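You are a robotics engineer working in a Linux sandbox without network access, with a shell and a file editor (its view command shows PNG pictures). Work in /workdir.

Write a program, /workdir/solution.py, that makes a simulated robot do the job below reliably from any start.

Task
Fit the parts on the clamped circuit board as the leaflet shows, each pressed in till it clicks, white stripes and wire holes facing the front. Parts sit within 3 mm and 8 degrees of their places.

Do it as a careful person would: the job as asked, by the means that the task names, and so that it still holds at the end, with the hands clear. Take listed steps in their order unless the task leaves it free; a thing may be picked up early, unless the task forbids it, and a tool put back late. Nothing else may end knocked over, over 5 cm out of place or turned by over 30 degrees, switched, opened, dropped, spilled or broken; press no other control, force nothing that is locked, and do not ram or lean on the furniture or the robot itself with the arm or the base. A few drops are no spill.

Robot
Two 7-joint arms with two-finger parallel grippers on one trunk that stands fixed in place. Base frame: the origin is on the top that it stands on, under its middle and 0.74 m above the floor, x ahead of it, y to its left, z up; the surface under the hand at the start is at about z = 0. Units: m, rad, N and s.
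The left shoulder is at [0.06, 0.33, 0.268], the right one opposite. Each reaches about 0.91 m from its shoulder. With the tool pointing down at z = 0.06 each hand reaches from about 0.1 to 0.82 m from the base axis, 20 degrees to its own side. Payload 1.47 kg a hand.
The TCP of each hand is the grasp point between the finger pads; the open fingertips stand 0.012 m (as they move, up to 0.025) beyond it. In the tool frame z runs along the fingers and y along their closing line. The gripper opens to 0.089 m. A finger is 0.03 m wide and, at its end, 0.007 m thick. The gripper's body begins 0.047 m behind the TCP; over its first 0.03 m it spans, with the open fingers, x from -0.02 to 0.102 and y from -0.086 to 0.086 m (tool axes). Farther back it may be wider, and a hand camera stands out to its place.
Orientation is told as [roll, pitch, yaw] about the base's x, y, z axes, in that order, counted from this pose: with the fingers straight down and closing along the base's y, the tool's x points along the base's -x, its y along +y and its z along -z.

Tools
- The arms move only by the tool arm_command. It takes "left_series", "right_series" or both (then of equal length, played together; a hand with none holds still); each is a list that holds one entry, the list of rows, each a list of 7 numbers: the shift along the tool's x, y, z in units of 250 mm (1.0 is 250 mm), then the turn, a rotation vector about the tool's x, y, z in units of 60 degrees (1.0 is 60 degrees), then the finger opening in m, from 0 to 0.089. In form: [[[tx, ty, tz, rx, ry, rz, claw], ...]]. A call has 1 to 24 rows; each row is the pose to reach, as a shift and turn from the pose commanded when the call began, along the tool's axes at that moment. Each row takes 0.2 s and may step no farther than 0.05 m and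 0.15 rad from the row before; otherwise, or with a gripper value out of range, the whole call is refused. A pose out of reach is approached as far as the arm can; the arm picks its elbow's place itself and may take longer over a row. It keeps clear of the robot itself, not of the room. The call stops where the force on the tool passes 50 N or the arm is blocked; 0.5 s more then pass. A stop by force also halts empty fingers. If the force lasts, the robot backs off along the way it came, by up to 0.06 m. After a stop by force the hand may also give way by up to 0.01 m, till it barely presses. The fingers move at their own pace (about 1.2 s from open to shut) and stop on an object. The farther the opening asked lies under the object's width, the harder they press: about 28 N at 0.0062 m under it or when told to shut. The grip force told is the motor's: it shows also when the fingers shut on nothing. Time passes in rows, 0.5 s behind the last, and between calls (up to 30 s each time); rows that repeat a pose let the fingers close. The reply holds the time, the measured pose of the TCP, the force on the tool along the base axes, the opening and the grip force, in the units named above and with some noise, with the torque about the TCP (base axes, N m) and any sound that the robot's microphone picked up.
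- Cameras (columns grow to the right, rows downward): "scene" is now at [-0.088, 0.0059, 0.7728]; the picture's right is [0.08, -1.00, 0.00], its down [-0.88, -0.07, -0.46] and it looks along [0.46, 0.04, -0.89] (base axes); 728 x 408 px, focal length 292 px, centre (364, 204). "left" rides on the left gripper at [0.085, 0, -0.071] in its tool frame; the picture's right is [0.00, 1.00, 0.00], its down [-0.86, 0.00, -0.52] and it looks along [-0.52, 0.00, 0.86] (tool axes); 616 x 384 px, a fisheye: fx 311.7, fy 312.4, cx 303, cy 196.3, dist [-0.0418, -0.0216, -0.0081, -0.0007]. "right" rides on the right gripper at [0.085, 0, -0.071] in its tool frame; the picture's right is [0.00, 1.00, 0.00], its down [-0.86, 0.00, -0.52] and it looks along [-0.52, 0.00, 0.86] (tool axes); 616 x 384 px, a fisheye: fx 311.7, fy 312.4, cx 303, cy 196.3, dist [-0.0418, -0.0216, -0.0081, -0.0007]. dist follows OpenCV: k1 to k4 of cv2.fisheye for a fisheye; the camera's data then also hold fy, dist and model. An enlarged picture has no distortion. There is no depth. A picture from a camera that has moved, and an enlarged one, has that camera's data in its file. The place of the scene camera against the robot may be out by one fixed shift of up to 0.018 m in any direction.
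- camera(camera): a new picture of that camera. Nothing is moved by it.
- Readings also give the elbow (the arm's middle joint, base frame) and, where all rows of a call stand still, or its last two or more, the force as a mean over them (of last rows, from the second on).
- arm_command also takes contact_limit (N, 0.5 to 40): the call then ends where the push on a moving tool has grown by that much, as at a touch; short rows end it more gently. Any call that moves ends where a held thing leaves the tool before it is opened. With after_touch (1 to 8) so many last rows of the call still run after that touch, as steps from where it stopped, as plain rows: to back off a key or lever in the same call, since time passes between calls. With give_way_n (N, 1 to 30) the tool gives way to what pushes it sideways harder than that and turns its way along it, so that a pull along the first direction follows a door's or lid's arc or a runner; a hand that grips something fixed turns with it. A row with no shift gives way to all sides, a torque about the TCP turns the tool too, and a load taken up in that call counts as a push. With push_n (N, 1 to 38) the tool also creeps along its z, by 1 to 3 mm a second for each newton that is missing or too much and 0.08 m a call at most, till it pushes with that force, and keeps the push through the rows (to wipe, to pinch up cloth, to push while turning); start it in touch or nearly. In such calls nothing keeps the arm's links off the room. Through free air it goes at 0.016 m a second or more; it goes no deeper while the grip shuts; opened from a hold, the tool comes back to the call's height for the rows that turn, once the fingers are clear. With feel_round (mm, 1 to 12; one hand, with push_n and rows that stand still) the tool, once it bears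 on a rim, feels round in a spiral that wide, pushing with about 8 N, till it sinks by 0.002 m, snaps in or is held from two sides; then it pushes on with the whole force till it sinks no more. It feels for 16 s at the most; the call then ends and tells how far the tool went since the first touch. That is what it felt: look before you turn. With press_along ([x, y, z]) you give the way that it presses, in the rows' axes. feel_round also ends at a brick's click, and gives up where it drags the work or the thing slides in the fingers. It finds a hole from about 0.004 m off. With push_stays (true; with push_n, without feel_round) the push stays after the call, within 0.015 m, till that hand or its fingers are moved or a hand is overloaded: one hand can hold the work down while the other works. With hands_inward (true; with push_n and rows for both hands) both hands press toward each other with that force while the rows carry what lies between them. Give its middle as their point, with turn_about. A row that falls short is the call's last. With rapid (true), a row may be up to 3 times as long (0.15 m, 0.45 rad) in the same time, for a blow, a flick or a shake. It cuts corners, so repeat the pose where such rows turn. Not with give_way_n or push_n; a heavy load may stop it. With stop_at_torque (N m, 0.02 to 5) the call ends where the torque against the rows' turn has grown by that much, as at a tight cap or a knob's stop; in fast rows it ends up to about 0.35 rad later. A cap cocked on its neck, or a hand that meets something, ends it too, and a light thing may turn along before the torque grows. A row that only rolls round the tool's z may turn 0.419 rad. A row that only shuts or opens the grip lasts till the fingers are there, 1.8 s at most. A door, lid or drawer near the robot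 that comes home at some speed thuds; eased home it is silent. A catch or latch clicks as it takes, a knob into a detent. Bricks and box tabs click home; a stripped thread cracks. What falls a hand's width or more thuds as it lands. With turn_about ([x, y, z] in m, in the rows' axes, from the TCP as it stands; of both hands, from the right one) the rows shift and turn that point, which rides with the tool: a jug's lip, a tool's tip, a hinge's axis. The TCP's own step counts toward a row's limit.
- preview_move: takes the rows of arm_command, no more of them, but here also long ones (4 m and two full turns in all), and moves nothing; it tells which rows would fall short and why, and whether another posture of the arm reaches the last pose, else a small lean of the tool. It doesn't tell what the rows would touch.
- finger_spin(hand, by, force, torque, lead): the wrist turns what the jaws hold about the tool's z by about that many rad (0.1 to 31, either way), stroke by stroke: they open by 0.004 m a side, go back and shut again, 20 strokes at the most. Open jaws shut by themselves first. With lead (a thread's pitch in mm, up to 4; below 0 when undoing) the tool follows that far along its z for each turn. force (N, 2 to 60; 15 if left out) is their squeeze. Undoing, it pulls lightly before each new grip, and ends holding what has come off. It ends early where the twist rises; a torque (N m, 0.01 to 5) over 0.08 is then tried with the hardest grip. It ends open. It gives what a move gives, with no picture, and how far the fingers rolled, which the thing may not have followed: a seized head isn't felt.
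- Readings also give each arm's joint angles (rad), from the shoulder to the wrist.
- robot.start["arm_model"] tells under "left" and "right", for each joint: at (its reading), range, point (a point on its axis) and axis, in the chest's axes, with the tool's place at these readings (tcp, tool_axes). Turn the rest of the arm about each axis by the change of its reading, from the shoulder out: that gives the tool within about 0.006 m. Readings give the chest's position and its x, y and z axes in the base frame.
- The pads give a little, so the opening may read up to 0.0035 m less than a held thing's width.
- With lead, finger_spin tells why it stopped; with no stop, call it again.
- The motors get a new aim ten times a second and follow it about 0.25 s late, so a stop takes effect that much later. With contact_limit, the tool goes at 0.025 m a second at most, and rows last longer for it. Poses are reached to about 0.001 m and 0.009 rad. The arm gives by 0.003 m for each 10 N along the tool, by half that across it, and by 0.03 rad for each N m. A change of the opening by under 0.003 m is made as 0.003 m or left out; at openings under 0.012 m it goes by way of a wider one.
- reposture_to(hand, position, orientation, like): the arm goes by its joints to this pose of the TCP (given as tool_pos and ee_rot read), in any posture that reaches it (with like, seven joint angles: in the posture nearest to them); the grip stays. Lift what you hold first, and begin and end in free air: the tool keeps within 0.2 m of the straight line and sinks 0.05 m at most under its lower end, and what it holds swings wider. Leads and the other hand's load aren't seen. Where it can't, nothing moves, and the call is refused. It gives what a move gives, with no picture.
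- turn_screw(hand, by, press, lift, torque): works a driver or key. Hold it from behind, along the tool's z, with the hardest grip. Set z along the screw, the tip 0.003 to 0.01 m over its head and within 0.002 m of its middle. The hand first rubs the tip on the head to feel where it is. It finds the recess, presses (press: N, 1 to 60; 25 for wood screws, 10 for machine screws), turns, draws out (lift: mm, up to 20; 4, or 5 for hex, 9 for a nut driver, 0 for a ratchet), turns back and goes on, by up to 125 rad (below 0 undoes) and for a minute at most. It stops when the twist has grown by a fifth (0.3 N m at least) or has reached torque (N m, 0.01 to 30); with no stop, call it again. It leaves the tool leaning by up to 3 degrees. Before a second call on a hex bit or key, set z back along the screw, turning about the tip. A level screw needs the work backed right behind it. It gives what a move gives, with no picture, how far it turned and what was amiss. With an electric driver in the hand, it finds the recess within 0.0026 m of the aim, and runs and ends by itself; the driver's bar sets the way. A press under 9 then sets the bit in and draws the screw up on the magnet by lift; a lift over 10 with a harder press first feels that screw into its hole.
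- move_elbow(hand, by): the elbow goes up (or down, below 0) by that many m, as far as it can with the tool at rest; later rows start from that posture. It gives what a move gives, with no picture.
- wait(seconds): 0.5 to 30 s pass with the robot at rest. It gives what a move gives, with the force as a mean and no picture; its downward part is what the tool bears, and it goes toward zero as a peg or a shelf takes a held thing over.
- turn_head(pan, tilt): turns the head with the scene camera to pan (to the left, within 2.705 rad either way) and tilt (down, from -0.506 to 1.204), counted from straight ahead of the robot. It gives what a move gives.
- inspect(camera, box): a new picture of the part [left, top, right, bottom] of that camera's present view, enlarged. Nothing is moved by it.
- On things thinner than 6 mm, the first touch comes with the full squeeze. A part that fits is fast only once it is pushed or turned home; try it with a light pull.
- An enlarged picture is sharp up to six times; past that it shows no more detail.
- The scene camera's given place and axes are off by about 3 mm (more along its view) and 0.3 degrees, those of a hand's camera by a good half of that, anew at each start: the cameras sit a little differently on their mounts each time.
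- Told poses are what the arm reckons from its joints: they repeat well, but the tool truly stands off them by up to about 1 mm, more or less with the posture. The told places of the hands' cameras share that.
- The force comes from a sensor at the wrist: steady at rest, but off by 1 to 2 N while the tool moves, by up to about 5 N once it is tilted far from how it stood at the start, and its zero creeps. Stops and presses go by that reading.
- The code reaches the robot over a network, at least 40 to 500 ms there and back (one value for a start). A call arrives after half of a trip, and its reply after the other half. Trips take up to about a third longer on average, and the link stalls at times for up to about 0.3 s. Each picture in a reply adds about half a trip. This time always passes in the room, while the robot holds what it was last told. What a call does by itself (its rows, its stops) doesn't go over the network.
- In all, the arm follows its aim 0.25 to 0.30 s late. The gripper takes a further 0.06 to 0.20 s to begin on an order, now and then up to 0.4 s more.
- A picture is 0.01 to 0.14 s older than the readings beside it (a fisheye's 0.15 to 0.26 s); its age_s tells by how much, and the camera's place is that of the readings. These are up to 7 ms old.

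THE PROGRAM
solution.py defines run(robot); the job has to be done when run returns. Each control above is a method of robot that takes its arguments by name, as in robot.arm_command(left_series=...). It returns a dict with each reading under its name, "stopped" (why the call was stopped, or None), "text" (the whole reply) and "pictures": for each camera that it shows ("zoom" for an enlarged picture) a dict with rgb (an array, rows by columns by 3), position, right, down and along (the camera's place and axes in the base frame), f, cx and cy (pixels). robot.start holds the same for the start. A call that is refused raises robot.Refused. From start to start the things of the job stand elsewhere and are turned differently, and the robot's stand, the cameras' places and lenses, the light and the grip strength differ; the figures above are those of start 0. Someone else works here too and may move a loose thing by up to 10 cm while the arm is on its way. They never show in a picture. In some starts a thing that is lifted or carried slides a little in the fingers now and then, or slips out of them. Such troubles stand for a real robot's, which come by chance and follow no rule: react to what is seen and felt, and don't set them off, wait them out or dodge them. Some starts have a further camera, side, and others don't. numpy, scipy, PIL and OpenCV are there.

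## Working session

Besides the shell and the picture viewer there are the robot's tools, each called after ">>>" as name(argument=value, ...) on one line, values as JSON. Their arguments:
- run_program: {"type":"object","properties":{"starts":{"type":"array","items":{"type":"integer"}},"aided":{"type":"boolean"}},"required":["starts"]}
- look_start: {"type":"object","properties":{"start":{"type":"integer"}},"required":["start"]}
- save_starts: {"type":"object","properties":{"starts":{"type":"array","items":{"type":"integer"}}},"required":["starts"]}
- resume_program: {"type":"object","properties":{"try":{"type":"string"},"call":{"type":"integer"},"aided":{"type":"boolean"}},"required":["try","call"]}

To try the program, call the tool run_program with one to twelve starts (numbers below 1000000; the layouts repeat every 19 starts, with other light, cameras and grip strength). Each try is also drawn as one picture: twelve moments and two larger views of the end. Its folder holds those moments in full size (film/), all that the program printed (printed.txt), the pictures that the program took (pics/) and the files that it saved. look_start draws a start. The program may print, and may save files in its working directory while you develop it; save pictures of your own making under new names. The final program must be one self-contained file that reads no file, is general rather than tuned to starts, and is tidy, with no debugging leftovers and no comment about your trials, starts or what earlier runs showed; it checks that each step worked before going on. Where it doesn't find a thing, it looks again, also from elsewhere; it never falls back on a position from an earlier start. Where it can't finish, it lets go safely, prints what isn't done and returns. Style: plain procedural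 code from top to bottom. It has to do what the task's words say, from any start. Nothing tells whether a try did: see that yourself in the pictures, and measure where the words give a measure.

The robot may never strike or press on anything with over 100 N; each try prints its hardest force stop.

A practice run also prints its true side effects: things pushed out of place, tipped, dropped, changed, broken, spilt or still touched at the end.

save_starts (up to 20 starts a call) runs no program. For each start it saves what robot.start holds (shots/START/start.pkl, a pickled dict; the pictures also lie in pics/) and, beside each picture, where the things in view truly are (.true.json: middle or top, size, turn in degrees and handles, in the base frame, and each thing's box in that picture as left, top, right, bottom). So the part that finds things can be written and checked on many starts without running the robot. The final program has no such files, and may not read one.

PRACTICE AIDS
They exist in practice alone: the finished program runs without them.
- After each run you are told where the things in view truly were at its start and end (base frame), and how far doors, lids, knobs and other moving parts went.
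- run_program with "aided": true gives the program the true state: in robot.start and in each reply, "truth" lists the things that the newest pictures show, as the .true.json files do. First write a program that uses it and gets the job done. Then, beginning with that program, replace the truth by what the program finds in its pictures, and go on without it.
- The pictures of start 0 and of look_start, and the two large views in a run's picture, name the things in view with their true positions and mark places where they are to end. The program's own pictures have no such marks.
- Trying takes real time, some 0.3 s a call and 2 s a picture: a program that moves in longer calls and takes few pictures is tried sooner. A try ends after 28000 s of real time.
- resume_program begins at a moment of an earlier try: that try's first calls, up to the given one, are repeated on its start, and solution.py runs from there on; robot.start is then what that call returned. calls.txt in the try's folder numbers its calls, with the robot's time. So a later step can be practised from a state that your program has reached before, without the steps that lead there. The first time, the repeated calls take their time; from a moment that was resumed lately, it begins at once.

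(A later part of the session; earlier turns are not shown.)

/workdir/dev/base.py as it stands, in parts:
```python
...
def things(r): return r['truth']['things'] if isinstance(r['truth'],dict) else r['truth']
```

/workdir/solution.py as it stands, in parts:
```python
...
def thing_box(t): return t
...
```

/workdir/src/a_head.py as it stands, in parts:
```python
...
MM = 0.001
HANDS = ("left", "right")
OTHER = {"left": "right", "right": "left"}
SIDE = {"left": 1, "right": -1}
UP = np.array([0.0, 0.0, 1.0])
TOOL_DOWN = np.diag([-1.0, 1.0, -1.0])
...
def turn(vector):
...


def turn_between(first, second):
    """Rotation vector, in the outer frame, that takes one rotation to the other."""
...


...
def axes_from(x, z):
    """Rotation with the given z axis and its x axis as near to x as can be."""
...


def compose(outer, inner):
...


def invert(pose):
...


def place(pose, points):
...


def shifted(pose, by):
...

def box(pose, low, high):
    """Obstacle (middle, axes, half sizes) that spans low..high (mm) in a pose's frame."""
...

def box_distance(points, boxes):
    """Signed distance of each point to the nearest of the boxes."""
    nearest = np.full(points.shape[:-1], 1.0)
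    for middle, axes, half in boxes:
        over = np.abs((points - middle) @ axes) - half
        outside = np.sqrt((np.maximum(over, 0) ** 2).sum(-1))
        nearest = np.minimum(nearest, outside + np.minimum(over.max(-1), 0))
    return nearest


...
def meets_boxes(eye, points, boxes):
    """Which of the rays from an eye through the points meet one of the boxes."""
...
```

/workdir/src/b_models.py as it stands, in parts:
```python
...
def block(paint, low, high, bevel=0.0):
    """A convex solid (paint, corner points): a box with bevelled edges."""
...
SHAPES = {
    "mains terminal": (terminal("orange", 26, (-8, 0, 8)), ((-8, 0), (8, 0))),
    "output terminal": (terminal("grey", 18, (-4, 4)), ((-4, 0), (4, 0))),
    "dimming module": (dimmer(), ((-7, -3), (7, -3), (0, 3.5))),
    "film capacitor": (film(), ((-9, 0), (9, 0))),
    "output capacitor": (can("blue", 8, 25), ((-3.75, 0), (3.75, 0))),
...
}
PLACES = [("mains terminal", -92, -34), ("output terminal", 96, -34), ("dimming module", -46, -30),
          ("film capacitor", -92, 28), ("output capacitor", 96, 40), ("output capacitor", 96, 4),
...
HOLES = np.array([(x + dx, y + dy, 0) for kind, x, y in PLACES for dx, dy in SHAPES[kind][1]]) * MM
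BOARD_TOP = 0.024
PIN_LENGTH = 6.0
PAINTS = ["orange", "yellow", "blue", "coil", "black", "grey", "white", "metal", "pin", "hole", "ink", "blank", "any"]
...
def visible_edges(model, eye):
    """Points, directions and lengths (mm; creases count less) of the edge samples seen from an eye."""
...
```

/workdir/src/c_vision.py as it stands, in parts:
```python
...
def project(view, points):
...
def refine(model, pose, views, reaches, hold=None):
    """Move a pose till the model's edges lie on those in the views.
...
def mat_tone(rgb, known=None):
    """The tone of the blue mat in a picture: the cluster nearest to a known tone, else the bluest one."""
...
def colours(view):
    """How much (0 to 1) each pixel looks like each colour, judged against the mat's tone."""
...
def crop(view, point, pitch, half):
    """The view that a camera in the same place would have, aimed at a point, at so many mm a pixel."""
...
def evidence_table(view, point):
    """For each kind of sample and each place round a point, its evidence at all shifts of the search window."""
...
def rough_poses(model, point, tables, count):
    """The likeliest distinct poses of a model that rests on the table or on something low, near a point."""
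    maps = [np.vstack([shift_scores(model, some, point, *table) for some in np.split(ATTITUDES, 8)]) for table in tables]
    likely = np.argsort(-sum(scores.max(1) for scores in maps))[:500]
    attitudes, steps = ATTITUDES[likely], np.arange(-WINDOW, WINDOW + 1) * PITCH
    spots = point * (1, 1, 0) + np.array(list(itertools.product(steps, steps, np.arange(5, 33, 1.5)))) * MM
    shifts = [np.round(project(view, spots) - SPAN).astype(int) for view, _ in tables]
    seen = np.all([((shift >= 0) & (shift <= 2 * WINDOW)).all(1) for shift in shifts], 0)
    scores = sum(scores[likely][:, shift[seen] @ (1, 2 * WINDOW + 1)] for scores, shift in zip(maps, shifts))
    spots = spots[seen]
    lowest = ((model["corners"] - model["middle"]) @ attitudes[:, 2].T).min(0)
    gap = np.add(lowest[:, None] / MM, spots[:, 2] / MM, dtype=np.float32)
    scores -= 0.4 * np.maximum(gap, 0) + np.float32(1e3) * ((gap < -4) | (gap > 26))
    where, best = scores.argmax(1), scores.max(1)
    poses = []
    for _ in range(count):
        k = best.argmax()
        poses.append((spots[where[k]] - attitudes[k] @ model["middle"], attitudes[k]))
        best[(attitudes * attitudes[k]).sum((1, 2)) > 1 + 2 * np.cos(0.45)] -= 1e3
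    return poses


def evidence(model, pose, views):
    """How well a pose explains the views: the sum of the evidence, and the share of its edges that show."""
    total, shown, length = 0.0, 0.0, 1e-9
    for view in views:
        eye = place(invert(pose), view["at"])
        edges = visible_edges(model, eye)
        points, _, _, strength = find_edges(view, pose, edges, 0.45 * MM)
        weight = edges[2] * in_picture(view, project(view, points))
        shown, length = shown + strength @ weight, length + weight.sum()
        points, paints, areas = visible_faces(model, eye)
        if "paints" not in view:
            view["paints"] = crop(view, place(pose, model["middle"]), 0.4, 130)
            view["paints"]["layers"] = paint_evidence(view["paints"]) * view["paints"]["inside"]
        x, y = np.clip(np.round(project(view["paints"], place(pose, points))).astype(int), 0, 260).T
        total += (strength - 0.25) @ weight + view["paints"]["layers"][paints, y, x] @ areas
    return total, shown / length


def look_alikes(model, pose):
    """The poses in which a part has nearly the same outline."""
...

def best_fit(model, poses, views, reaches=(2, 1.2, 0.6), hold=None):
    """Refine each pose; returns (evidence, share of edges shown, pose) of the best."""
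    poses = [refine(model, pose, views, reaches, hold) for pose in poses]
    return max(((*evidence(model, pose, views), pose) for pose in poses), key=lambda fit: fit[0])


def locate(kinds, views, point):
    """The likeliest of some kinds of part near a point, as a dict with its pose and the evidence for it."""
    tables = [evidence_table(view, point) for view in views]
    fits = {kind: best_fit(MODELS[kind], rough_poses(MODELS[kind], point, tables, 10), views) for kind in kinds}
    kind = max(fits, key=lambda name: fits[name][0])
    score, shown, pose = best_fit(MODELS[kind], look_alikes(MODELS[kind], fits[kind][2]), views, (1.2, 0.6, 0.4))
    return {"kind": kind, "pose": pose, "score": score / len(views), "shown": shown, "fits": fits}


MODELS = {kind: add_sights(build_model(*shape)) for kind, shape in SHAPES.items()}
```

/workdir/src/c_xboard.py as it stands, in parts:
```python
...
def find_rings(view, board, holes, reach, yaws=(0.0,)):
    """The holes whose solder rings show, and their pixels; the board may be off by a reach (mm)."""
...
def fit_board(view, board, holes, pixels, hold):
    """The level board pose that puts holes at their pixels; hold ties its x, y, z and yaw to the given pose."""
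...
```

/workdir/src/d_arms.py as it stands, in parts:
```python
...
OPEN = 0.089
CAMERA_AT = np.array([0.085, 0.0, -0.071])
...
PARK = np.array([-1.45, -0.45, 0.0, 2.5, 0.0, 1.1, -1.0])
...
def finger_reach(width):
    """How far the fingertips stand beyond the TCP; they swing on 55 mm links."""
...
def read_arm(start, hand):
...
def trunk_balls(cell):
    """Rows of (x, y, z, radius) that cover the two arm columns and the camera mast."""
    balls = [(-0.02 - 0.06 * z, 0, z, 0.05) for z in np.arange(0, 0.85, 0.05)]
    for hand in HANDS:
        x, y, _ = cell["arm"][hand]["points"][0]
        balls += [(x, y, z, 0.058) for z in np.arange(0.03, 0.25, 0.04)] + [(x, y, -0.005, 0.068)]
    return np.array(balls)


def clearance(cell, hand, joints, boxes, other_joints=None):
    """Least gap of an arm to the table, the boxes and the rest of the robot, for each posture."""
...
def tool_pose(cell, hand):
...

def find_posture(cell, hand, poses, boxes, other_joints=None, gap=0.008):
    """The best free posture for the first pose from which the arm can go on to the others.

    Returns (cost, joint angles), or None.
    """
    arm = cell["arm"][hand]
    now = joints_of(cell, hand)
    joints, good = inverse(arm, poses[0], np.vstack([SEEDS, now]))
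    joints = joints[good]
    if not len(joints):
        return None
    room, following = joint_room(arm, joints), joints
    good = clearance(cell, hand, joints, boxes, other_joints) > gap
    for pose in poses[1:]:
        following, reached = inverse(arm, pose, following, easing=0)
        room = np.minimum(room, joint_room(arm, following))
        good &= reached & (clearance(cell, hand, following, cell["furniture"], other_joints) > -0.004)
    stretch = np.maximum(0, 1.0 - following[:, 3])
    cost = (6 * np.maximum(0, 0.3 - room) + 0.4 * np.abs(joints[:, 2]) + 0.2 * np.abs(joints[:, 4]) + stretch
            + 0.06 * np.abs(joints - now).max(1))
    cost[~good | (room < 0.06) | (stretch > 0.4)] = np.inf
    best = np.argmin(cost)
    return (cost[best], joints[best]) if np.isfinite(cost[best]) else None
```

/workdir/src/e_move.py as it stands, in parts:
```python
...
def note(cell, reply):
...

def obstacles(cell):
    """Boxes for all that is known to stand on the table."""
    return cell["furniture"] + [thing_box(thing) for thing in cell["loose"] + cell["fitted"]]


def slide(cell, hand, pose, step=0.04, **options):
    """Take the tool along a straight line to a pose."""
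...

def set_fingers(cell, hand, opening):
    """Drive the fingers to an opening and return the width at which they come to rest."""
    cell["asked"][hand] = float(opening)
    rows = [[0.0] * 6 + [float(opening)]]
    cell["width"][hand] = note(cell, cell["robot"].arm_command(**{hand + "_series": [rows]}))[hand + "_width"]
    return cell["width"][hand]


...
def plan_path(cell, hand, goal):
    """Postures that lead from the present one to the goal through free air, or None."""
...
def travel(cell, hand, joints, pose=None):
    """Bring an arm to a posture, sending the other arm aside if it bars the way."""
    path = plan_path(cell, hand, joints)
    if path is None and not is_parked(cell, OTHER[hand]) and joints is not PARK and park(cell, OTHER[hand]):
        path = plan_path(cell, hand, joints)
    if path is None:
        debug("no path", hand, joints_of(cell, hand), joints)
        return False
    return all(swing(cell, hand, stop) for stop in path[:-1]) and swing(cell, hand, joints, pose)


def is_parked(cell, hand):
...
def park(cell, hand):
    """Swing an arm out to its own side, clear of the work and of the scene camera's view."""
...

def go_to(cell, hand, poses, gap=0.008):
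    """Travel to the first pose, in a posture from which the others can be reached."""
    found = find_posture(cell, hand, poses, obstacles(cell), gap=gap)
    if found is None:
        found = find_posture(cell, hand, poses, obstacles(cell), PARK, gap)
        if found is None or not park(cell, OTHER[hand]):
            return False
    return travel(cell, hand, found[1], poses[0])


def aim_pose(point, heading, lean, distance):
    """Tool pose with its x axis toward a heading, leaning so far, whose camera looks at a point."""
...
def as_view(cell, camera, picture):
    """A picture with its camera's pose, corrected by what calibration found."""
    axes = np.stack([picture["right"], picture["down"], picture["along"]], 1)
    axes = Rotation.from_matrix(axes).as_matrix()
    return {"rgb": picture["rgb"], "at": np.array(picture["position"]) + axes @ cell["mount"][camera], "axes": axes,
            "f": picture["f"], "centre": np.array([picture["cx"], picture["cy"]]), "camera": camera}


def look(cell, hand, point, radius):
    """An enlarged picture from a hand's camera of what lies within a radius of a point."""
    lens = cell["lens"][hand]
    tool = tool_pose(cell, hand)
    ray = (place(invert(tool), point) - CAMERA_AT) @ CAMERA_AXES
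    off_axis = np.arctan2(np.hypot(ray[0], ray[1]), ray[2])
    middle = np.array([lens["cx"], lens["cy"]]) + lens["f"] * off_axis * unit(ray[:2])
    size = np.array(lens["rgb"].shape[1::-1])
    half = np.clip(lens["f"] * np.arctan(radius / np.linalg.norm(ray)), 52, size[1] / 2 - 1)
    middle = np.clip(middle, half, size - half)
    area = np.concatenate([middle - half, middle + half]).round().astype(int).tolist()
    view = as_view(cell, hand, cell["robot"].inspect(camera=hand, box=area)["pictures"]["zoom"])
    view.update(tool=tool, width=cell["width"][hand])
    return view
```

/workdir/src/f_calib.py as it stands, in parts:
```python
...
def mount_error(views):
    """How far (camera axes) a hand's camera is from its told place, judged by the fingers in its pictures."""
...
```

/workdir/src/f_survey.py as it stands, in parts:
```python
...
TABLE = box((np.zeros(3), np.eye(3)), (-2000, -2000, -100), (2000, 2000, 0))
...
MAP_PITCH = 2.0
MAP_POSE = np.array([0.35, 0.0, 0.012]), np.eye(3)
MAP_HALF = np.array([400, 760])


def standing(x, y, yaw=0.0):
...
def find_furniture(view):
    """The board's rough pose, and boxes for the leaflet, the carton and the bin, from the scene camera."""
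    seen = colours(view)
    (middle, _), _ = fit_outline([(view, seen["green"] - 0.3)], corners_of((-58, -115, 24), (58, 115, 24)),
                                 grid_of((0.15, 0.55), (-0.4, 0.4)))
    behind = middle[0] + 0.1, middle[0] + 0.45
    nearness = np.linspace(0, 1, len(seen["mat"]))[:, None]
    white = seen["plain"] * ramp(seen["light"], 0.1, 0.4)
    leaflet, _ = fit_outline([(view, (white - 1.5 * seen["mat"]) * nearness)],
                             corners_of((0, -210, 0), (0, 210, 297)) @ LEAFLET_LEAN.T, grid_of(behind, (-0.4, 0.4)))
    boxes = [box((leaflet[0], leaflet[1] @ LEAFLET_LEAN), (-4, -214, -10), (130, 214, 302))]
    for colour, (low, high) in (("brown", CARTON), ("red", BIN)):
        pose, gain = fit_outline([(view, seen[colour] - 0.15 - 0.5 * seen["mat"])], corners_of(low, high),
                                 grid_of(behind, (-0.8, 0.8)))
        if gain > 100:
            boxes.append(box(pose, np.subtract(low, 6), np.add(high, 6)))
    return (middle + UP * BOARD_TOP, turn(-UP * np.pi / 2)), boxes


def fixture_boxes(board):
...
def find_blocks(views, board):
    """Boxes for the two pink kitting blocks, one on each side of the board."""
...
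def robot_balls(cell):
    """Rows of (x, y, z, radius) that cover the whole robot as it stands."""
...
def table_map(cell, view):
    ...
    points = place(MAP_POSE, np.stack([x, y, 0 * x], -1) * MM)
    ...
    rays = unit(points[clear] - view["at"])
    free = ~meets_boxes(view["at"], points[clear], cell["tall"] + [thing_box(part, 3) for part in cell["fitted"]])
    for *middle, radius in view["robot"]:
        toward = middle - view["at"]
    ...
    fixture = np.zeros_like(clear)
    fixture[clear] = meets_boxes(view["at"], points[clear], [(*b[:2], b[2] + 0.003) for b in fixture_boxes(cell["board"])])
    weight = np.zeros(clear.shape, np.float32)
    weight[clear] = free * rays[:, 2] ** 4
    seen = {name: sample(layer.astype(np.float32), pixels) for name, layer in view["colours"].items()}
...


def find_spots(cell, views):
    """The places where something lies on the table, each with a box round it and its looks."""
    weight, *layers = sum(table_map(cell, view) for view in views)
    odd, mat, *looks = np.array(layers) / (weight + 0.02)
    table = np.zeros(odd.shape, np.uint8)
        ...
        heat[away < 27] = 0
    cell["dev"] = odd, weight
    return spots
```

```bash
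cd /workdir; export OMP_NUM_THREADS=1 OPENBLAS_NUM_THREADS=1
python - <<'E'
def sub(p,*pairs):
    s=open(p).read()
    for a,b in pairs:
        assert a in s,(p,a)
        s=s.replace(a,b)
    open(p,'w').write(s)
sub('src/c_vision.py',
('''    spots = point * (1, 1, 0) + np.array(list(itertools.product(steps, steps, np.arange(5, 33, 1.5)))) * MM''',
 '''    spots = point + np.array(list(itertools.product(steps, steps, np.arange(-7, 21, 1.5)))) * MM'''),
('''    scores -= 0.4 * np.maximum(gap, 0) + np.float32(1e3) * ((gap < -4) | (gap > 26))''',
 '''    scores -= 0.4 * np.maximum(gap - float(point[2] / MM - 12), 0) + np.float32(1e3) * ((gap < -4) | (gap > 30))'''),
('''def best_fit(model, poses, views, reaches=(2, 1.2, 0.6), hold=None):
    """Refine each pose; returns (evidence, share of edges shown, pose) of the best."""
    poses = [refine(model, pose, views, reaches, hold) for pose in poses]
    return max(((*evidence(model, pose, views), pose) for pose in poses), key=lambda fit: fit[0])
''','''def best_fit(model, poses, views, reaches, hold=None, solids=()):
    """Refine each pose; returns (evidence, pose) of the best. Sinking into one of the solid boxes counts against it."""
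    fits = []
    for pose in poses:
        pose = refine(model, pose, views, reaches, hold)
        depth = -box_distance(place(pose, np.vstack([model["corners"], model["middle"]])), solids).min() / MM
        fits.append((evidence(model, pose, views) - 6 * max(0, depth - 3.5), pose))
    return max(fits, key=lambda fit: fit[0])
'''),
('''def locate(kinds, views, point):
    """The likeliest of some kinds of part near a point, as a dict with its pose and the evidence for it."""
    tables = [evidence_table(view, point) for view in views]
    fits = {kind: best_fit(MODELS[kind], rough_poses(MODELS[kind], point, tables, 10), views) for kind in kinds}
    kind = max(fits, key=lambda name: fits[name][0])
    score, shown, pose = best_fit(MODELS[kind], look_alikes(MODELS[kind], fits[kind][2]), views, (1.2, 0.6, 0.4))
    return {"kind": kind, "pose": pose, "score": score / len(views), "shown": shown, "fits": fits}
''','''def locate(kinds, views, point, solids):
    """The likeliest of some kinds of part near a point, as (evidence, pose, kind)."""
    for view in views:
        view.pop("paints", None)
    tables = [evidence_table(view, point) for view in views]
    fits = {kind: best_fit(MODELS[kind], rough_poses(MODELS[kind], point, tables, 10), views, (2, 1.2, 0.6), None, solids)
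            for kind in kinds}
    debug("fits", {k: round(v[0]) for k, v in fits.items()})
    kind = max(fits, key=lambda name: fits[name][0])
    return *best_fit(MODELS[kind], look_alikes(MODELS[kind], fits[kind][1]), views, (1.2, 0.6, 0.4), None, solids), kind
'''),
('''    """How well a pose explains the views: the sum of the evidence, and the share of its edges that show."""
    total, shown, length = 0.0, 0.0, 1e-9
''','''    """How well a pose explains the edges and the colours, as a mean over the views."""
    total = 0.0
'''),
('''        shown, length = shown + strength @ weight, length + weight.sum()
''',''),
('''    return total, shown / length''','''    return total / len(views)'''),
('''place(pose, model["middle"]), 0.4, 130)''','''place(pose, model["middle"]), 0.4, 150)'''),
('''astype(int), 0, 260).T''','''astype(int), 0, 300).T'''),
)
sub('src/d_arms.py',
('''    balls = [(-0.02 - 0.06 * z, 0, z, 0.05) for z in np.arange(0, 0.85, 0.05)]
''','''    balls = [(-0.02 - 0.06 * z, 0, z, 0.05) for z in np.arange(0, 0.85, 0.05)] + [(-0.015, 0, 0, 0.075)]
'''),
('''def find_posture(cell, hand, poses, boxes, other_joints=None, gap=0.008):
    """The best free posture for the first pose from which the arm can go on to the others.

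    Returns (cost, joint angles), or None.
    """
''','''def find_posture(cell, hand, poses):
    """The best free posture for the first pose from which the arm can go on to the others, the other arm parked.

    Returns (cost, joint angles), or None.
    """
'''),
('''clearance(cell, hand, joints, boxes, other_joints) > gap''','''clearance(cell, hand, joints, obstacles(cell), PARK) > 0.004'''),
('''clearance(cell, hand, following, cell["furniture"], other_joints) > -0.004''','''clearance(cell, hand, following, cell["tall"], PARK) > -0.004'''),
('''    cost[~good | (room < 0.06) | (stretch > 0.4)] = np.inf''','''    cost[~good | (room < 0.06) | (stretch > 0.4) | (joints[:, 1] < -1.3) | (joints[:, 3] > 2.8)] = np.inf'''),
)
sub('src/e_move.py',
('''def obstacles(cell):
    """Boxes for all that is known to stand on the table."""
    return cell["furniture"] + [thing_box(thing) for thing in cell["loose"] + cell["fitted"]]
''','''def rest(cell):
    return note(cell, cell["robot"].wait(seconds=0.5))


def obstacles(cell, but=None):
    """Boxes for all that is known to stand on the table."""
    return cell["tall"] + cell["low"] + [thing["box"] for thing in cell["loose"] + cell["fitted"] if thing is not but]
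'''),
('''def set_fingers(''','''def settle(cell, hand, pose, **options):
    """Slide to a pose and correct what the arm falls short; False if something stops it."""
    for _ in range(4):
        if slide(cell, hand, pose, **options)["stopped"]:
            return False
        rest(cell)
        position, rotation = tool_pose(cell, hand)
        debug("settle", (position - pose[0]) / MM, turn_between(rotation, pose[1]))
        if np.linalg.norm(position - pose[0]) + 0.03 * np.linalg.norm(turn_between(rotation, pose[1])) < 0.45 * MM:
            break
    return True


def withdraw(cell, hand, distance):
    """Back the tool off along its own axis."""
    tool = tool_pose(cell, hand)
    slide(cell, hand, shifted(tool, -distance * tool[1][:, 2]), step=0.015)


def set_fingers('''),
('''    cell["asked"][hand] = float(opening)
''','''    if cell["asked"][hand] == opening:
        return cell["width"][hand]
    cell["asked"][hand] = float(opening)
'''),
('''    """Bring an arm to a posture, sending the other arm aside if it bars the way."""
    path = plan_path(cell, hand, joints)
    if path is None and not is_parked(cell, OTHER[hand]) and joints is not PARK and park(cell, OTHER[hand]):
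        path = plan_path(cell, hand, joints)
''','''    """Bring an arm to a posture through free air."""
    path = plan_path(cell, hand, joints)
'''),
('''def go_to(cell, hand, poses, gap=0.008):
    """Travel to the first pose, in a posture from which the others can be reached."""
    found = find_posture(cell, hand, poses, obstacles(cell), gap=gap)
    if found is None:
        found = find_posture(cell, hand, poses, obstacles(cell), PARK, gap)
        if found is None or not park(cell, OTHER[hand]):
            return False
    return travel(cell, hand, found[1], poses[0])
''','''def go_to(cell, hand, poses):
    """Travel to the first pose, in a posture from which the others can be reached; an idle other arm is parked."""
    found = find_posture(cell, hand, poses)
    if found is None:
        return False
    if not cell["holds"][OTHER[hand]]:
        park(cell, OTHER[hand])
    return travel(cell, hand, found[1], poses[0])
'''),
('''"centre": np.array([picture["cx"], picture["cy"]]), "camera": camera}''','''"centre": np.array([picture["cx"], picture["cy"]]), "camera": camera,
            "mat": mat_tone(picture["rgb"], cell["mat"][camera])}'''),
('''    lens = cell["lens"][hand]
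''','''    rest(cell)
    lens = cell["lens"][hand]
'''),
)
sub('src/f_survey.py',
('''MAP_POSE = np.array([0.35, 0.0, 0.012]), np.eye(3)
MAP_HALF = np.array([400, 760])
''','''MAP_POSE = np.array([0.37, 0.0, 0.012]), np.eye(3)
MAP_HALF = np.array([380, 760])
LOOKOUTS = [(0.2, 0.55, 0.0), (0.45, 0.42, 0.0), (0.3, 0.1, np.pi)]
'''),
('''(-4, -214, -10), (130, 214, 302))''','''(-12, -216, -15), (130, 216, 302))'''),
('''    free = ~meets_boxes(view["at"], points[clear], cell["tall"] + [thing_box(part, 3) for part in cell["fitted"]])
''','''    free = ~meets_boxes(view["at"], points[clear], grown(cell["tall"] + [part["box"] for part in cell["fitted"]], 0.004))
'''),
('''[(*b[:2], b[2] + 0.003) for b in fixture_boxes(cell["board"])]''','''grown(fixture_boxes(cell["board"]), 0.003)'''),
('''rays[:, 2] ** 4''','''rays[:, 2] ** 16'''),
('''(weight + 0.02)''','''(weight + 1e-4)'''),
('''    cell["dev"] = odd, weight
''','''    debug("map", odd, weight, spots)
'''),
)
s=open('src/f_survey.py').read()
s+='''

def look_round(cell):
    """Pictures of the whole table from both hands; each round takes them from other places."""
    turns = cell["rounds"]
    cell["rounds"] += 1
    aside = 0.05 * min(turns, 1) * np.array([np.cos(2.4 * turns), np.sin(2.4 * turns), 0])
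    views = []
    for hand in HANDS:
        set_fingers(cell, hand, OPEN)
        for x, y, heading in LOOKOUTS:
            point = np.array([x, y * SIDE[hand], 0]) + aside
            if any(go_to(cell, hand, [aim_pose(point, heading + change, 0.35, 0.42)]) for change in (0, 0.6, -0.6, 1.2, -1.2)):
                views.append(dict(look(cell, hand, point, 0.4), robot=robot_balls(cell)))
    return views


def survey(cell, views=None):
    """Renew the places of the blocks and of the loose things."""
    views = views or look_round(cell)
    for view in views:
        view["colours"] = colours(view)
    cell["low"] = fixture_boxes(cell["board"]) + find_blocks(views, cell["board"])
    cell["loose"] = find_spots(cell, views)


def measure_board(cell):
    """The board's pose from its solder rings, or None."""
    for heading, hand in itertools.product((np.pi, 2.2, -2.2), HANDS[::-1]):
        if go_to(cell, hand, [aim_pose(cell["board"][0], heading, 0.2, 0.24)]):
            view, board = look(cell, hand, cell["board"][0], 0.13), cell["board"]
            for reach, yaws in ((40, np.radians(np.arange(-6, 6.1, 0.5))), (3, (0,))):
                board, count = fit_board(view, board, *find_rings(view, board, HOLES, reach, yaws), (0, 0, 0.3, 0))
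            debug("board", board[0], count)
            if count >= 12:
                return board
    return None


def learn_cell(cell):
    """Find the furniture, the board and the loose things, and calibrate the cameras; False without a board."""
    for hand in HANDS:
        park(cell, hand)
    note(cell, cell["robot"].turn_head(pan=0.0, tilt=1.1))
    rest(cell)
    scene = as_view(cell, "scene", cell["robot"].camera(camera="scene")["pictures"]["scene"])
    cell["board"], cell["tall"] = find_furniture(scene)
    views = look_round(cell)
    for hand in HANDS:
        own = [view for view in views if view["camera"] == hand]
        if own:
            cell["mat"][hand], cell["mount"][hand] = np.median([view["mat"] for view in own], 0), mount_error(own)
        for view in own:
            view.update(at=view["at"] + view["axes"] @ cell["mount"][hand], mat=mat_tone(view["rgb"], cell["mat"][hand]))
    board = measure_board(cell)
    if board is None:
        return False
    error = (board[0] - cell["board"][0]) * (1, 1, 0)
    cell["tall"] = [(middle + error, axes, half) for middle, axes, half in cell["tall"]]
    cell["board"] = board
    survey(cell, views)
    debug("cell", cell["mount"], cell["mat"], error)
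    return True
'''
open('src/f_survey.py','w').write(s)
s=open('src/a_head.py').read()
s=s.replace('''def box_distance(''','''def grown(boxes, margin):
    return [(middle, axes, half + margin) for middle, axes, half in boxes]


def box_distance(''')
open('src/a_head.py','w').write(s)
E
cat > src/g_find.py <<'E'


# ---------------------------------------------------------------- picking out one part

# Seen from above: size (mm), shares of orange, yellow and blue, and brightness against the mat.
LOOKS = {"mains terminal": (22, 0.95, 0, 0, 0), "output terminal": (20, 0, 0, 0, 0.17),
         "dimming module": (25, 0, 0, 0, 0.45), "film capacitor": (27, 0, 0.8, 0, 0.1),
         "output capacitor": (22, 0, 0, 0.7, -0.2), "ring choke": (26, 0.4, 0.07, 0, -0.45),
         "transistor cooler": (36, 0, 0, 0, 0.1), "transformer": (38, 0, 0.5, 0, -0.2),
         "bulk capacitor": (30, 0, 0, 0, -0.45)}
LEAST_EVIDENCE = 22
SURE_EVIDENCE = 42


def unlikeness(spot, kind):
    return np.linalg.norm(np.subtract(spot["looks"], LOOKS[kind]) / (7, 0.2, 0.2, 0.2, 0.25))


def as_thing(kind, pose):
    model = MODELS[kind]
    return {"kind": kind, "pose": pose, "point": place(pose, model["middle"]), "tried": set(),
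            "box": box(pose, model["low"] / MM, model["high"] / MM)}


def forget(cell, thing):
    cell["loose"] = [other for other in cell["loose"] if other is not thing]


def two_views(cell, point, radius):
    """Two pictures of a place from above, taken by the hand that gets there best; none if no hand does."""
    plans = []
    for lean, distance in ((0.35, 0.19), (0.1, 0.22), (-0.2, 0.25)):
        for hand, heading in itertools.product(HANDS, np.arange(6) * np.pi / 3):
            pose = aim_pose(point, heading, lean, distance)
            poses = [shifted(pose, side * 0.045 * pose[1][:, 1]) for side in (1, -1)]
            around = point + 0.02 * np.vstack([np.eye(3)[:2], -np.eye(3)[:2]])
            if not any(meets_boxes(place(pose, CAMERA_AT), around, grown(cell["tall"], -0.012)).any() for pose in poses):
                found = find_posture(cell, hand, poses)
                if found:
                    plans.append((found[0] - 1.5 * SIDE[hand] * point[1] - 0.2 * is_parked(cell, OTHER[hand]), hand, poses))
        for _, hand, poses in sorted(plans, key=lambda plan: plan[0])[:3]:
            if go_to(cell, hand, poses):
                first = look(cell, hand, point, radius)
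                slide(cell, hand, poses[1])
                return [first, look(cell, hand, point, radius)]
    return []


def plausible_kinds(cell, wanted, views, point):
    """The kinds yet to be fitted that what shows near a point could be mistaken for, if it may be the wanted one."""
    seen = [colours(crop(view, point, 1.0, 28)) for view in views]
    areas = np.array([sum(layers[name].sum() for layers in seen) / len(seen) for name in ("orange", "yellow", "blue")])
    marks = {kind: np.array(LOOKS[kind][1:4]) > 0.3 for kind in cell["to fit"]}
    kinds = [kind for kind, mark in marks.items() if (areas[mark] > 25).all()
             and (not marks[wanted].any() or (mark == marks[wanted]).all())]
    return kinds if wanted in kinds else []


def examine(cell, wanted, points, enough):
    """The part that shows best near some points, as (evidence, pose, kind); it stops at one that shows well enough."""
    middle = np.mean(points, 0)
    views = two_views(cell, middle, 0.035 + np.abs(points - middle).max())
    best = -np.inf, None, None
    for point in points if views else []:
        kinds = plausible_kinds(cell, wanted, views, point)
        if kinds:
            best = max(best, locate(kinds, views, point, [TABLE] + cell["low"]), key=lambda fit: fit[0])
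        if best[0] > enough:
            break
    debug("examine", wanted, middle, best, views)
    return best


def enter(cell, kind, pose):
    """Put a recognised part on the list of loose things, in place of the spots that it explains."""
    thing = as_thing(kind, pose)
    footprint = [(thing["box"][0], thing["box"][1], thing["box"][2] + 0.006)]
    cell["loose"] = [other for other in cell["loose"]
                     if box_distance(other["point"] + np.outer([0, 0.012, 0.024], UP), footprint).min() > 0] + [thing]
    return thing


def search_spots(cell, kind, limit):
    """Look closely at the loose things that are not too unlike a kind, till one proves to be of it."""
    def rank(spot):
        if kind in spot["tried"] or spot["kind"] not in (None, kind):
            return np.inf
        return 0 if spot["kind"] else unlikeness(spot, kind) + max(0, 3 - 6 * spot["strength"])

    around = 0.018 * np.array([(0, 0, 0), (1, 0, 0), (-1, 0, 0), (0, 1, 0), (0, -1, 0)])
    while cell["loose"] and rank(spot := min(cell["loose"], key=rank)) < limit:
        spot["tried"].add(kind)
        score, pose, found = examine(cell, kind, spot["point"] + around, SURE_EVIDENCE)
        if score > LEAST_EVIDENCE:
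            thing = enter(cell, found, pose)
            if found == kind:
                return thing
    return None


def search_fixture(cell, kind, sections):
    """Look over sections of the fixture, against which a colourless part doesn't stand out from afar."""
    fits = []
    for xs, height in sections:
        points = np.array(list(itertools.product(xs, np.arange(-56, 57, 28), [height]))) * MM
        fits.append(examine(cell, kind, place(shifted(cell["board"], -UP * BOARD_TOP), points), np.inf))
        if fits[-1][2] == kind and fits[-1][0] > SURE_EVIDENCE:
            break
    score, pose, _ = max([fit for fit in fits if fit[2] == kind] + [(0, None, None)], key=lambda fit: fit[0])
    return enter(cell, kind, pose) if score > LEAST_EVIDENCE else None


def find_part(cell, kind):
    """A loose part of a kind with its pose; where none shows, the table and the fixture are searched again."""
    ends = [((-137,), 18), ((137,), 18)]
    board = [((x - 28, x, x + 28), 36) for x in (-84, 0, 84)]
    for limit, sections in ((3.0, []), (4.5, ends), (7.0, board), (12.0, ends)):
        if cell["stale"]:
            survey(cell)
        cell["stale"] = False
        thing = search_spots(cell, kind, limit) or search_fixture(cell, kind, sections)
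        if thing:
            return thing
        cell["stale"] = True
    return None
E
cat > src/h_grasp.py <<'E'


# ---------------------------------------------------------------- taking hold of a part
# A part is taken by its "top" (ready to be fitted), by its "foot" (to be passed to the other hand),
# or "anyhow" (to be laid down where there is more room).

FINGER_HALF = 0.016
HOVER = 0.045


def finger_points(widths, margin):
    """For each width, points in the room that the fingers sweep, counted from the middle between their tips."""
    x, side, share, level = np.array(list(itertools.product(np.linspace(-1, 1, 9), (1, -1), (0, 0.5, 1), range(5)))).T
    back, thickness = np.array([(0, 7), (5, 8), (11, 13), (22, 13), (35, 14)])[level.astype(int)].T * MM
    y = side * (np.asarray(widths)[:, None] / 2 + MM + share * (margin + thickness - MM))
    return np.stack(np.broadcast_arrays(x * FINGER_HALF, y, -back), -1)


def pinch(model, axes, tips):
    """For fingertip places in a part's frame: those places centred on what the pads meet, its widths and areas (mm2)."""
    faces = model["faces"][model["faces"][:, 7] != PAINTS.index("pin")]
    x, y, z = (faces[:, :3] @ axes).T
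    spots = tips @ axes
    inside = np.minimum(0.015 - np.abs(x - spots[:, :1]), spots[:, 2:] - MM - z)
    ends = [np.where(inside > -1.5 * MM, side * y, -1).max(1) for side in (1, -1)]
    areas = [((inside > 1.5 * MM) & (side * y > end[:, None] - 0.6 * MM)) @ faces[:, 6] for side, end in zip((1, -1), ends)]
    spots[:, 1] = (ends[0] - ends[1]) / 2
    return spots @ axes.T, ends[0] + ends[1], np.minimum(*areas)


def tip_places(kind, role, axes):
    """Fingertip places to try, in the part's frame, and a bonus for the deeper ones."""
    model = MODELS[kind]
    if role == "top":
        heights = np.arange(max(0.008, model["top"] - 0.022), model["top"] - 0.006, MM)
        return np.outer(heights, UP), 30 * (model["top"] - heights)
    if role == "foot":
        depths = np.arange(0, 14, 0.5) * MM
        return UP * FOOT[kind] * MM + FINGER_HALF * axes[:, 0] + np.outer(depths, axes[:, 2]), 30 * depths
    across, depths = np.array(list(itertools.product(np.arange(-20, 21, 4), np.arange(-14, 13, 1.5)))).T * MM
    return UP * model["top"] / 2 + np.outer(across, axes[:, 0]) + np.outer(depths, axes[:, 2]), 15 * depths


def grasp_options(cell, thing, role):
    """The best grasp that is clear of the surroundings, for each way of turning the hand to the part."""
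    model, pose = MODELS[thing["kind"]], thing["pose"]
    near = [other for other in obstacles(cell, thing) if box_distance(thing["point"], [other]) < 0.08]
    level = np.arctan2(pose[1][2, 0], -pose[1][2, 1])
    closings = level + np.arange(24) * np.pi / 12 if model["round"] else np.arange(4) * np.pi / 2
    swings = {"top": [0], "foot": np.array([0, -0.2, 0.2]) - np.pi / 2, "anyhow": np.arange(16) * np.pi / 8}[role]
    options = []
    for closing, swing_by in itertools.product(closings, swings):
        axes = turn(UP * closing) @ turn([swing_by, 0, 0]) @ np.array([[0, 1, 0], [1, 0, 0], [0, 0, -1]])
        rotation = pose[1] @ axes
        tilt = np.arccos(np.clip(-rotation[2, 2], -1, 1))
        if tilt > 0.9:
            continue
        tips, bonus = tip_places(thing["kind"], role, axes)
        tips, widths, areas = pinch(model, axes, tips)
        firm = areas >= 12
        tips, widths = place(pose, tips[firm]), widths[firm]
        merits = np.minimum(areas[firm] / 100, 1) + bonus[firm] - tilt ** 2
        merits += {"top": 1, "foot": 1 - 2.5 * abs(swing_by + np.pi / 2), "anyhow": 0.6 * abs(np.sin(swing_by))}[role]
        for failed in cell["failed"]:
            merits -= (np.linalg.norm(tips - failed[0], axis=1) < 0.012) * (np.linalg.norm(rotation - failed[1]) < 0.25)
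        found = []
        for margin in (0.007, 0.0035) if firm.any() else ():
            points = tips[:, None] + finger_points(widths, margin) @ rotation.T
            gaps = box_distance(points, near).min(1)
            rated = merits + 60 * margin + 120 * np.minimum(gaps, 0.005)
            rated[(gaps < 1.2 * MM) | (points[..., 2].min(1) < 1.3 * MM)] = -np.inf
            k = rated.argmax()
            tool = tips[k] - finger_reach(widths[k]) * rotation[:, 2], rotation
            found.append({"merit": rated[k], "tool": tool, "tips": tips[k], "width": widths[k],
                          "opening": widths[k] + 2 * margin, "role": role})
        options += sorted((option for option in found if option["merit"] > -np.inf), key=lambda option: -option["merit"])[:1]
    return options


def backed_off(tool, distance):
    return shifted(tool, -distance * tool[1][:, 2])


def plan_grasp(cell, thing, roles):
    """The best grasp in one of the roles, with the hand that can make it; or None."""
    options = [option for role in roles for option in grasp_options(cell, thing, role)]
    plans = []
    for option in sorted(options, key=lambda option: -option["merit"])[:40]:
        if plans and option["merit"] < max(plan["merit"] for plan in plans):
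            break
        for hand in HANDS:
            trial = dict(cell, width={**cell["width"], hand: option["opening"]})
            found = find_posture(trial, hand, [backed_off(option["tool"], HOVER), option["tool"]])
            if found:
                cost = 0.3 * found[0] + 0.05 * is_parked(cell, hand) + 0.3 * abs(thing["point"][1] - 0.3 * SIDE[hand])
                plans.append(dict(option, hand=hand, merit=option["merit"] - cost))
    return max(plans, key=lambda plan: plan["merit"], default=None)


def stiffness(axes, shift, twist):
    """A hold for refine: so stiff along and about each of three axes."""
    zero = np.zeros((3, 3))
    return np.block([[axes @ np.diag(shift) @ axes.T, zero], [zero, 1e-4 * axes @ np.diag(twist) @ axes.T]])


def grip(cell, hand, kind, in_hand, width):
    """Shut the fingers on a part; True if they come to rest at its width."""
    reached = set_fingers(cell, hand, max(width - 0.008, 0))
    cell["holds"][hand] = {"kind": kind, "pose": in_hand, "width": reached}
    debug("grip", hand, kind, width, reached, cell["reading"][hand + "_grasp_force"])
    return width - 0.004 < reached < width + 0.0025


def still_holds(cell, hand):
    """Whether the part is still between the fingers; if not, the table has to be surveyed again."""
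    held = cell["holds"][hand]
    if held and cell["reading"][hand + "_width"] < cell["asked"][hand] + 0.002:
        debug("LOST", hand, held["kind"], cell["reading"][hand + "_width"])
        cell["holds"][hand], cell["stale"] = None, True
    return cell["holds"][hand] is not None


def let_go(cell, hand, margin):
    set_fingers(cell, hand, min(cell["reading"][hand + "_width"] + 2 * margin, OPEN))
    cell["holds"][hand] = None
    withdraw(cell, hand, HOVER)


def pick(cell, thing, plan):
    """Take a part as planned, after a last look at it, and lift it; True if the hand holds it."""
    hand, model = plan["hand"], MODELS[thing["kind"]]
    grasp = compose(invert(thing["pose"]), plan["tool"])
    cell["failed"].append((plan["tips"], plan["tool"][1]))
    set_fingers(cell, hand, plan["opening"])
    if not go_to(cell, hand, [backed_off(plan["tool"], HOVER), plan["tool"]]):
        return False
    view = look(cell, hand, thing["point"], 0.04)
    score, pose = best_fit(model, [thing["pose"]], [view], (2.5, 1.2, 0.6), stiffness(np.eye(3), (0.2, 0.2, 300), (300, 300, 30)))
    debug("last look", model, thing["pose"], pose, score, view)
    if score < 0.3 * LEAST_EVIDENCE:
        return False
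    tool = shifted(plan["tool"], (compose(pose, grasp)[0] - plan["tool"][0]) * (1, 1, 0))
    slide(cell, hand, backed_off(tool, HOVER - 0.005))
    rest(cell)
    if not settle(cell, hand, tool, step=0.005, contact_limit=5):
        debug("TOUCH", cell["reading"]["stopped"], (tool_pose(cell, hand)[0] - tool[0]) / MM, cell["reading"][hand + "_contact_force"])
        if np.linalg.norm(tool_pose(cell, hand)[0] - tool[0]) > 0.003:
            withdraw(cell, hand, HOVER)
            return False
        withdraw(cell, hand, 0.002)
    in_hand = compose(invert(tool_pose(cell, hand)), pose)
    if not grip(cell, hand, thing["kind"], in_hand, plan["width"]):
        set_fingers(cell, hand, plan["opening"])
        let_go(cell, hand, 0)
        return False
    forget(cell, thing)
    slide(cell, hand, shifted(tool, 0.06 * UP), step=0.012)
    return still_holds(cell, hand)


def look_in_hand(cell, hand, also=None):
    """Measure how the part sits in the fingers; the picture also shows a further point. Returns it, or None."""
    held, tool = cell["holds"][hand], tool_pose(cell, hand)
    model = MODELS[held["kind"]]
    middle = place(compose(tool, held["pose"]), model["middle"])
    view = look(cell, hand, middle if also is None else (middle + also) / 2, 0.036 if also is None else 0.048)
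    if not still_holds(cell, hand):
        return None
    tool = view["tool"]
    pose = compose(tool, held["pose"])
    middle = place(pose, model["middle"])
    turning = (300, 3, 3) if model["round"] and abs(held["pose"][1][2, 2]) > 0.7 else (3 if model["round"] else 300, 3, 300)
    hold = stiffness(tool[1], (1.5, 5, 1.5), turning)
    score, fitted = best_fit(model, [pose], [view], (1.5, 0.8, 0.5), hold)
    slips = [(middle + tool[1] @ (x, 0, z) + turn(angle * tool[1][:, 1]) @ (pose[0] - middle), turn(angle * tool[1][:, 1]) @ pose[1])
             for x, z, angle in itertools.product((-0.003, 0, 0.003), (-0.003, 0, 0.003, 0.006), (-0.25, 0, 0.25))]
    other_score, other = best_fit(model, slips, [view], (2, 1, 0.5), hold)
    if other_score > score + 8:
        score, fitted = other_score, other
    rolls = np.arange(1, 12) * np.pi / 6 if model["round"] else [np.pi]
    other_score2, other = best_fit(model, [compose(fitted, (np.zeros(3), turn(UP * roll))) for roll in rolls], [view], (1, 0.5), hold)
    debug("in hand", model, pose, fitted, (score, other_score, other_score2), view)
    if other_score2 > score + (0 if held["kind"] == "film capacitor" else 8):
        score, fitted = other_score2, other
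    held["pose"] = compose(invert(tool), fitted)
    return view if score > 0.5 * LEAST_EVIDENCE else None


def free_places(cell, hand):
    """Places on the mat with room all round, the near ones first."""
    points = np.array(list(itertools.product(np.arange(0.16, 0.5, 0.02), np.arange(-0.5, 0.51, 0.02), [0.005])))
    trunk = trunk_balls(cell)
    room = np.minimum(box_distance(points, obstacles(cell)), (np.linalg.norm(points[:, None] - trunk[:, :3], axis=2) - trunk[:, 3]).min(1) - 0.05)
    merit = np.minimum(room, 0.075) - 0.05 * np.linalg.norm(points - tool_pose(cell, hand)[0], axis=1)
    return points[np.argsort(-merit)[:120:4]] * (1, 1, 0)


def put_down(cell, hand):
    """Lay what a hand holds on a free place, as nearly flat as the grasp allows, and let go."""
    if not still_holds(cell, hand):
        return
    held = cell["holds"][hand]
    model, axis = MODELS[held["kind"]], held["pose"][1][:, 2]
    lean = np.clip(np.arctan(-axis[2] / (axis[0] + 1e-9)), -0.8, 0.8)
    if len(SHAPES[held["kind"]][1]) == 4 and axis[2] < -0.9:
        lean = 0
    solid = np.vstack([place(held["pose"], model["corners"]), finger_points([held["width"]], 0)[0] + UP * finger_reach(held["width"])])
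    for point in free_places(cell, hand):
        plans = []
        for heading in np.arange(8) * np.pi / 4:
            rotation = turn(UP * heading) @ TOOL_DOWN @ turn([0, -lean, 0])
            tool = point - rotation @ place(held["pose"], model["middle"]) * (1, 1, 0) - UP * (solid @ rotation[2]).min(), rotation
            found = find_posture(cell, hand, [shifted(tool, 0.05 * UP), shifted(tool, 0.002 * UP)])
            if found:
                plans.append((found[0], tool))
        tool = min(plans, key=lambda plan: plan[0])[1] if plans else None
        if tool and go_to(cell, hand, [shifted(tool, 0.05 * UP), shifted(tool, 0.002 * UP)]):
            slide(cell, hand, shifted(tool, 0.012 * UP))
            slide(cell, hand, shifted(tool, -0.003 * UP), step=0.002, contact_limit=3)
            thing = as_thing(held["kind"], compose(tool, held["pose"]))
            cell["loose"].append(dict(thing, point=point + UP * MAP_POSE[0][2]))
            break
    else:
        tool = tool_pose(cell, hand)
        slide(cell, hand, shifted(tool, -UP * tool[0][2]), step=0.01, contact_limit=3)
        cell["stale"] = True
    debug("put down", hand, tool[0])
    let_go(cell, hand, 0.007)
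E
cat > src/i_fit.py <<'E'


# ---------------------------------------------------------------- passing a part on and fitting it

def hand_over(cell, giver):
    """Pass a part that is held by its foot to the other hand, which takes it by its top; True if that holds it."""
    taker, held = OTHER[giver], cell["holds"][giver]
    model, side = MODELS[held["kind"]], SIDE[giver]
    rotation = turn([0, 0.85, 0]) @ axes_from(np.array([0, side, -1.0]), [0, -side, -1])
    station = np.array([max(0.15, cell["board"][0][0] - 0.15), 0, 0.1]) - 0.02 * rotation[:, 2], rotation
    crossed = np.array([[0, 0, 1], [0, -1, 0], [1, 0, 0]])

    def taking():
        """The taker's pose in the giver's tool frame, and the width and area that it would hold."""
        tips = np.array([-FINGER_HALF - 0.002, 0, place(held["pose"], UP * (model["top"] - 0.005))[2]])
        _, widths, areas = pinch(model, held["pose"][1].T @ crossed, place(invert(held["pose"]), tips[None]))
        width = np.clip(widths[0], 0.01, 0.05)
        return backed_off((tips, crossed), finger_reach(width)), width, areas[0]

    relative, width, _ = taking()
    set_fingers(cell, taker, width + 0.014)
    if not (go_to(cell, giver, [station, backed_off(station, HOVER)]) and still_holds(cell, giver)):
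        return False
    meeting = compose(station, relative)
    if not (go_to(cell, taker, [backed_off(meeting, HOVER), meeting]) and look_in_hand(cell, giver)):
        return False
    relative, width, area = taking()
    debug("taking", relative[0] / MM, width, area)
    if area < 12 or held["pose"][1][0, 2] > -0.88:
        return False
    meeting = compose(tool_pose(cell, giver), relative)
    slide(cell, taker, backed_off(meeting, 0.025))
    rest(cell)
    if not settle(cell, taker, meeting, step=0.004, contact_limit=4):
        debug("TOUCH", cell["reading"]["stopped"], (tool_pose(cell, taker)[0] - meeting[0]) / MM)
        if np.linalg.norm(tool_pose(cell, taker)[0] - meeting[0]) > 0.003:
            withdraw(cell, taker, HOVER)
            return False
        withdraw(cell, taker, 0.002)
    in_hand = compose(invert(tool_pose(cell, taker)), compose(tool_pose(cell, giver), held["pose"]))
    if not grip(cell, taker, held["kind"], in_hand, width):
        let_go(cell, taker, 0.01)
        return False
    let_go(cell, giver, 0.007)
    park(cell, giver)
    return still_holds(cell, taker)


def seat_on(board, index):
    _, x, y = PLACES[index]
    return compose(board, (np.array([x, y, 0]) * MM, np.eye(3)))


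def over_seat(cell, hand, seat, height):
    """The tool pose that puts the held part so high over its seat."""
    return compose(shifted(seat, height * UP), invert(cell["holds"][hand]["pose"]))


def height_over(cell, hand, seat):
    return compose(tool_pose(cell, hand), cell["holds"][hand]["pose"])[0][2] - seat[0][2]


def take_aim(cell, hand, index):
    """Hold the part over its place and measure both in one picture; returns the seat's pose, or None."""
    held, seat = cell["holds"][hand], seat_on(cell["board"], index)
    if held["kind"] == "ring choke" and held["pose"][1][0, 1] > 0:
        held["pose"] = compose(held["pose"], (np.zeros(3), turn(UP * np.pi)))
    for _ in range(3):
        hover = over_seat(cell, hand, seat, 0.02)
        if np.linalg.norm(tool_pose(cell, hand)[0] - hover[0]) > 0.02 or np.linalg.norm(tool_pose(cell, hand)[1] - hover[1]) > 0.3:
            if tool_pose(cell, hand)[0][2] < 0.1:
                slide(cell, hand, shifted(tool_pose(cell, hand), 0.04 * UP))
            if not (go_to(cell, hand, [shifted(hover, 0.045 * UP), shifted(hover, -0.015 * UP)]) and still_holds(cell, hand)):
                return None
        slide(cell, hand, hover, step=0.012)
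        view = look_in_hand(cell, hand, seat[0])
        if view is None:
            return None
        holes, pixels = find_rings(view, cell["board"], HOLES, 4)
        board, count = fit_board(view, cell["board"], holes, pixels, (0.05, 0.05, 10, 3))
        seat = seat_on(board, index)
        debug("aim", count, (seat[0] - seat_on(cell["board"], index)[0]) / MM)
        aimed = over_seat(cell, hand, seat, 0.02)
        if np.linalg.norm(aimed[0] - hover[0]) < 0.003 and np.linalg.norm(turn_between(aimed[1], hover[1])) < 0.08:
            break
    return seat


def press(cell, hand, depth, force):
    """Push straight down with up to a force, then ease off; True if a click was heard."""
    before = cell["reading"][hand + "_contact_force"][2]
    reply = slide(cell, hand, shifted(tool_pose(cell, hand), -depth * UP), step=0.0007, contact_limit=force)
    later = rest(cell)
    push = later[hand + "_contact_force"][2] - before
    debug("press", reply["stopped"], reply.get("heard"), later.get("heard"), push, tool_pose(cell, hand)[0] / MM, later[hand + "_width"])
    if push > 5:
        slide(cell, hand, shifted(tool_pose(cell, hand), 0.25 * MM * (push - 2) * UP), step=0.003)
    return any(word in f"{reply.get('heard')} {later.get('heard')}" for word in ("snap", "click"))


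def feel_in(cell, hand, seat):
    """Dab the pins on the board round the aim till they sink into their holes; True if they do."""
    offsets = [(0, 0)] + [(1.4 * ring * np.cos(angle), 1.4 * ring * np.sin(angle)) for ring in (1, 2)
                          for angle in sorted(np.arange(6 * ring) * np.pi / 3 / ring, key=lambda angle: abs(np.sin(angle)))]
    highest = 0
    for x, y in offsets[:7] + offsets[:1] + offsets[7:]:
        aim = shifted(seat, tool_pose(cell, hand)[1] @ (x, y, 0) * (MM, MM, 0))
        if not (settle(cell, hand, over_seat(cell, hand, aim, max(highest, PIN_LENGTH * MM) + 0.002)) and still_holds(cell, hand)):
            return False
        reply = slide(cell, hand, over_seat(cell, hand, aim, 0), step=0.0008, contact_limit=3)
        rest(cell)
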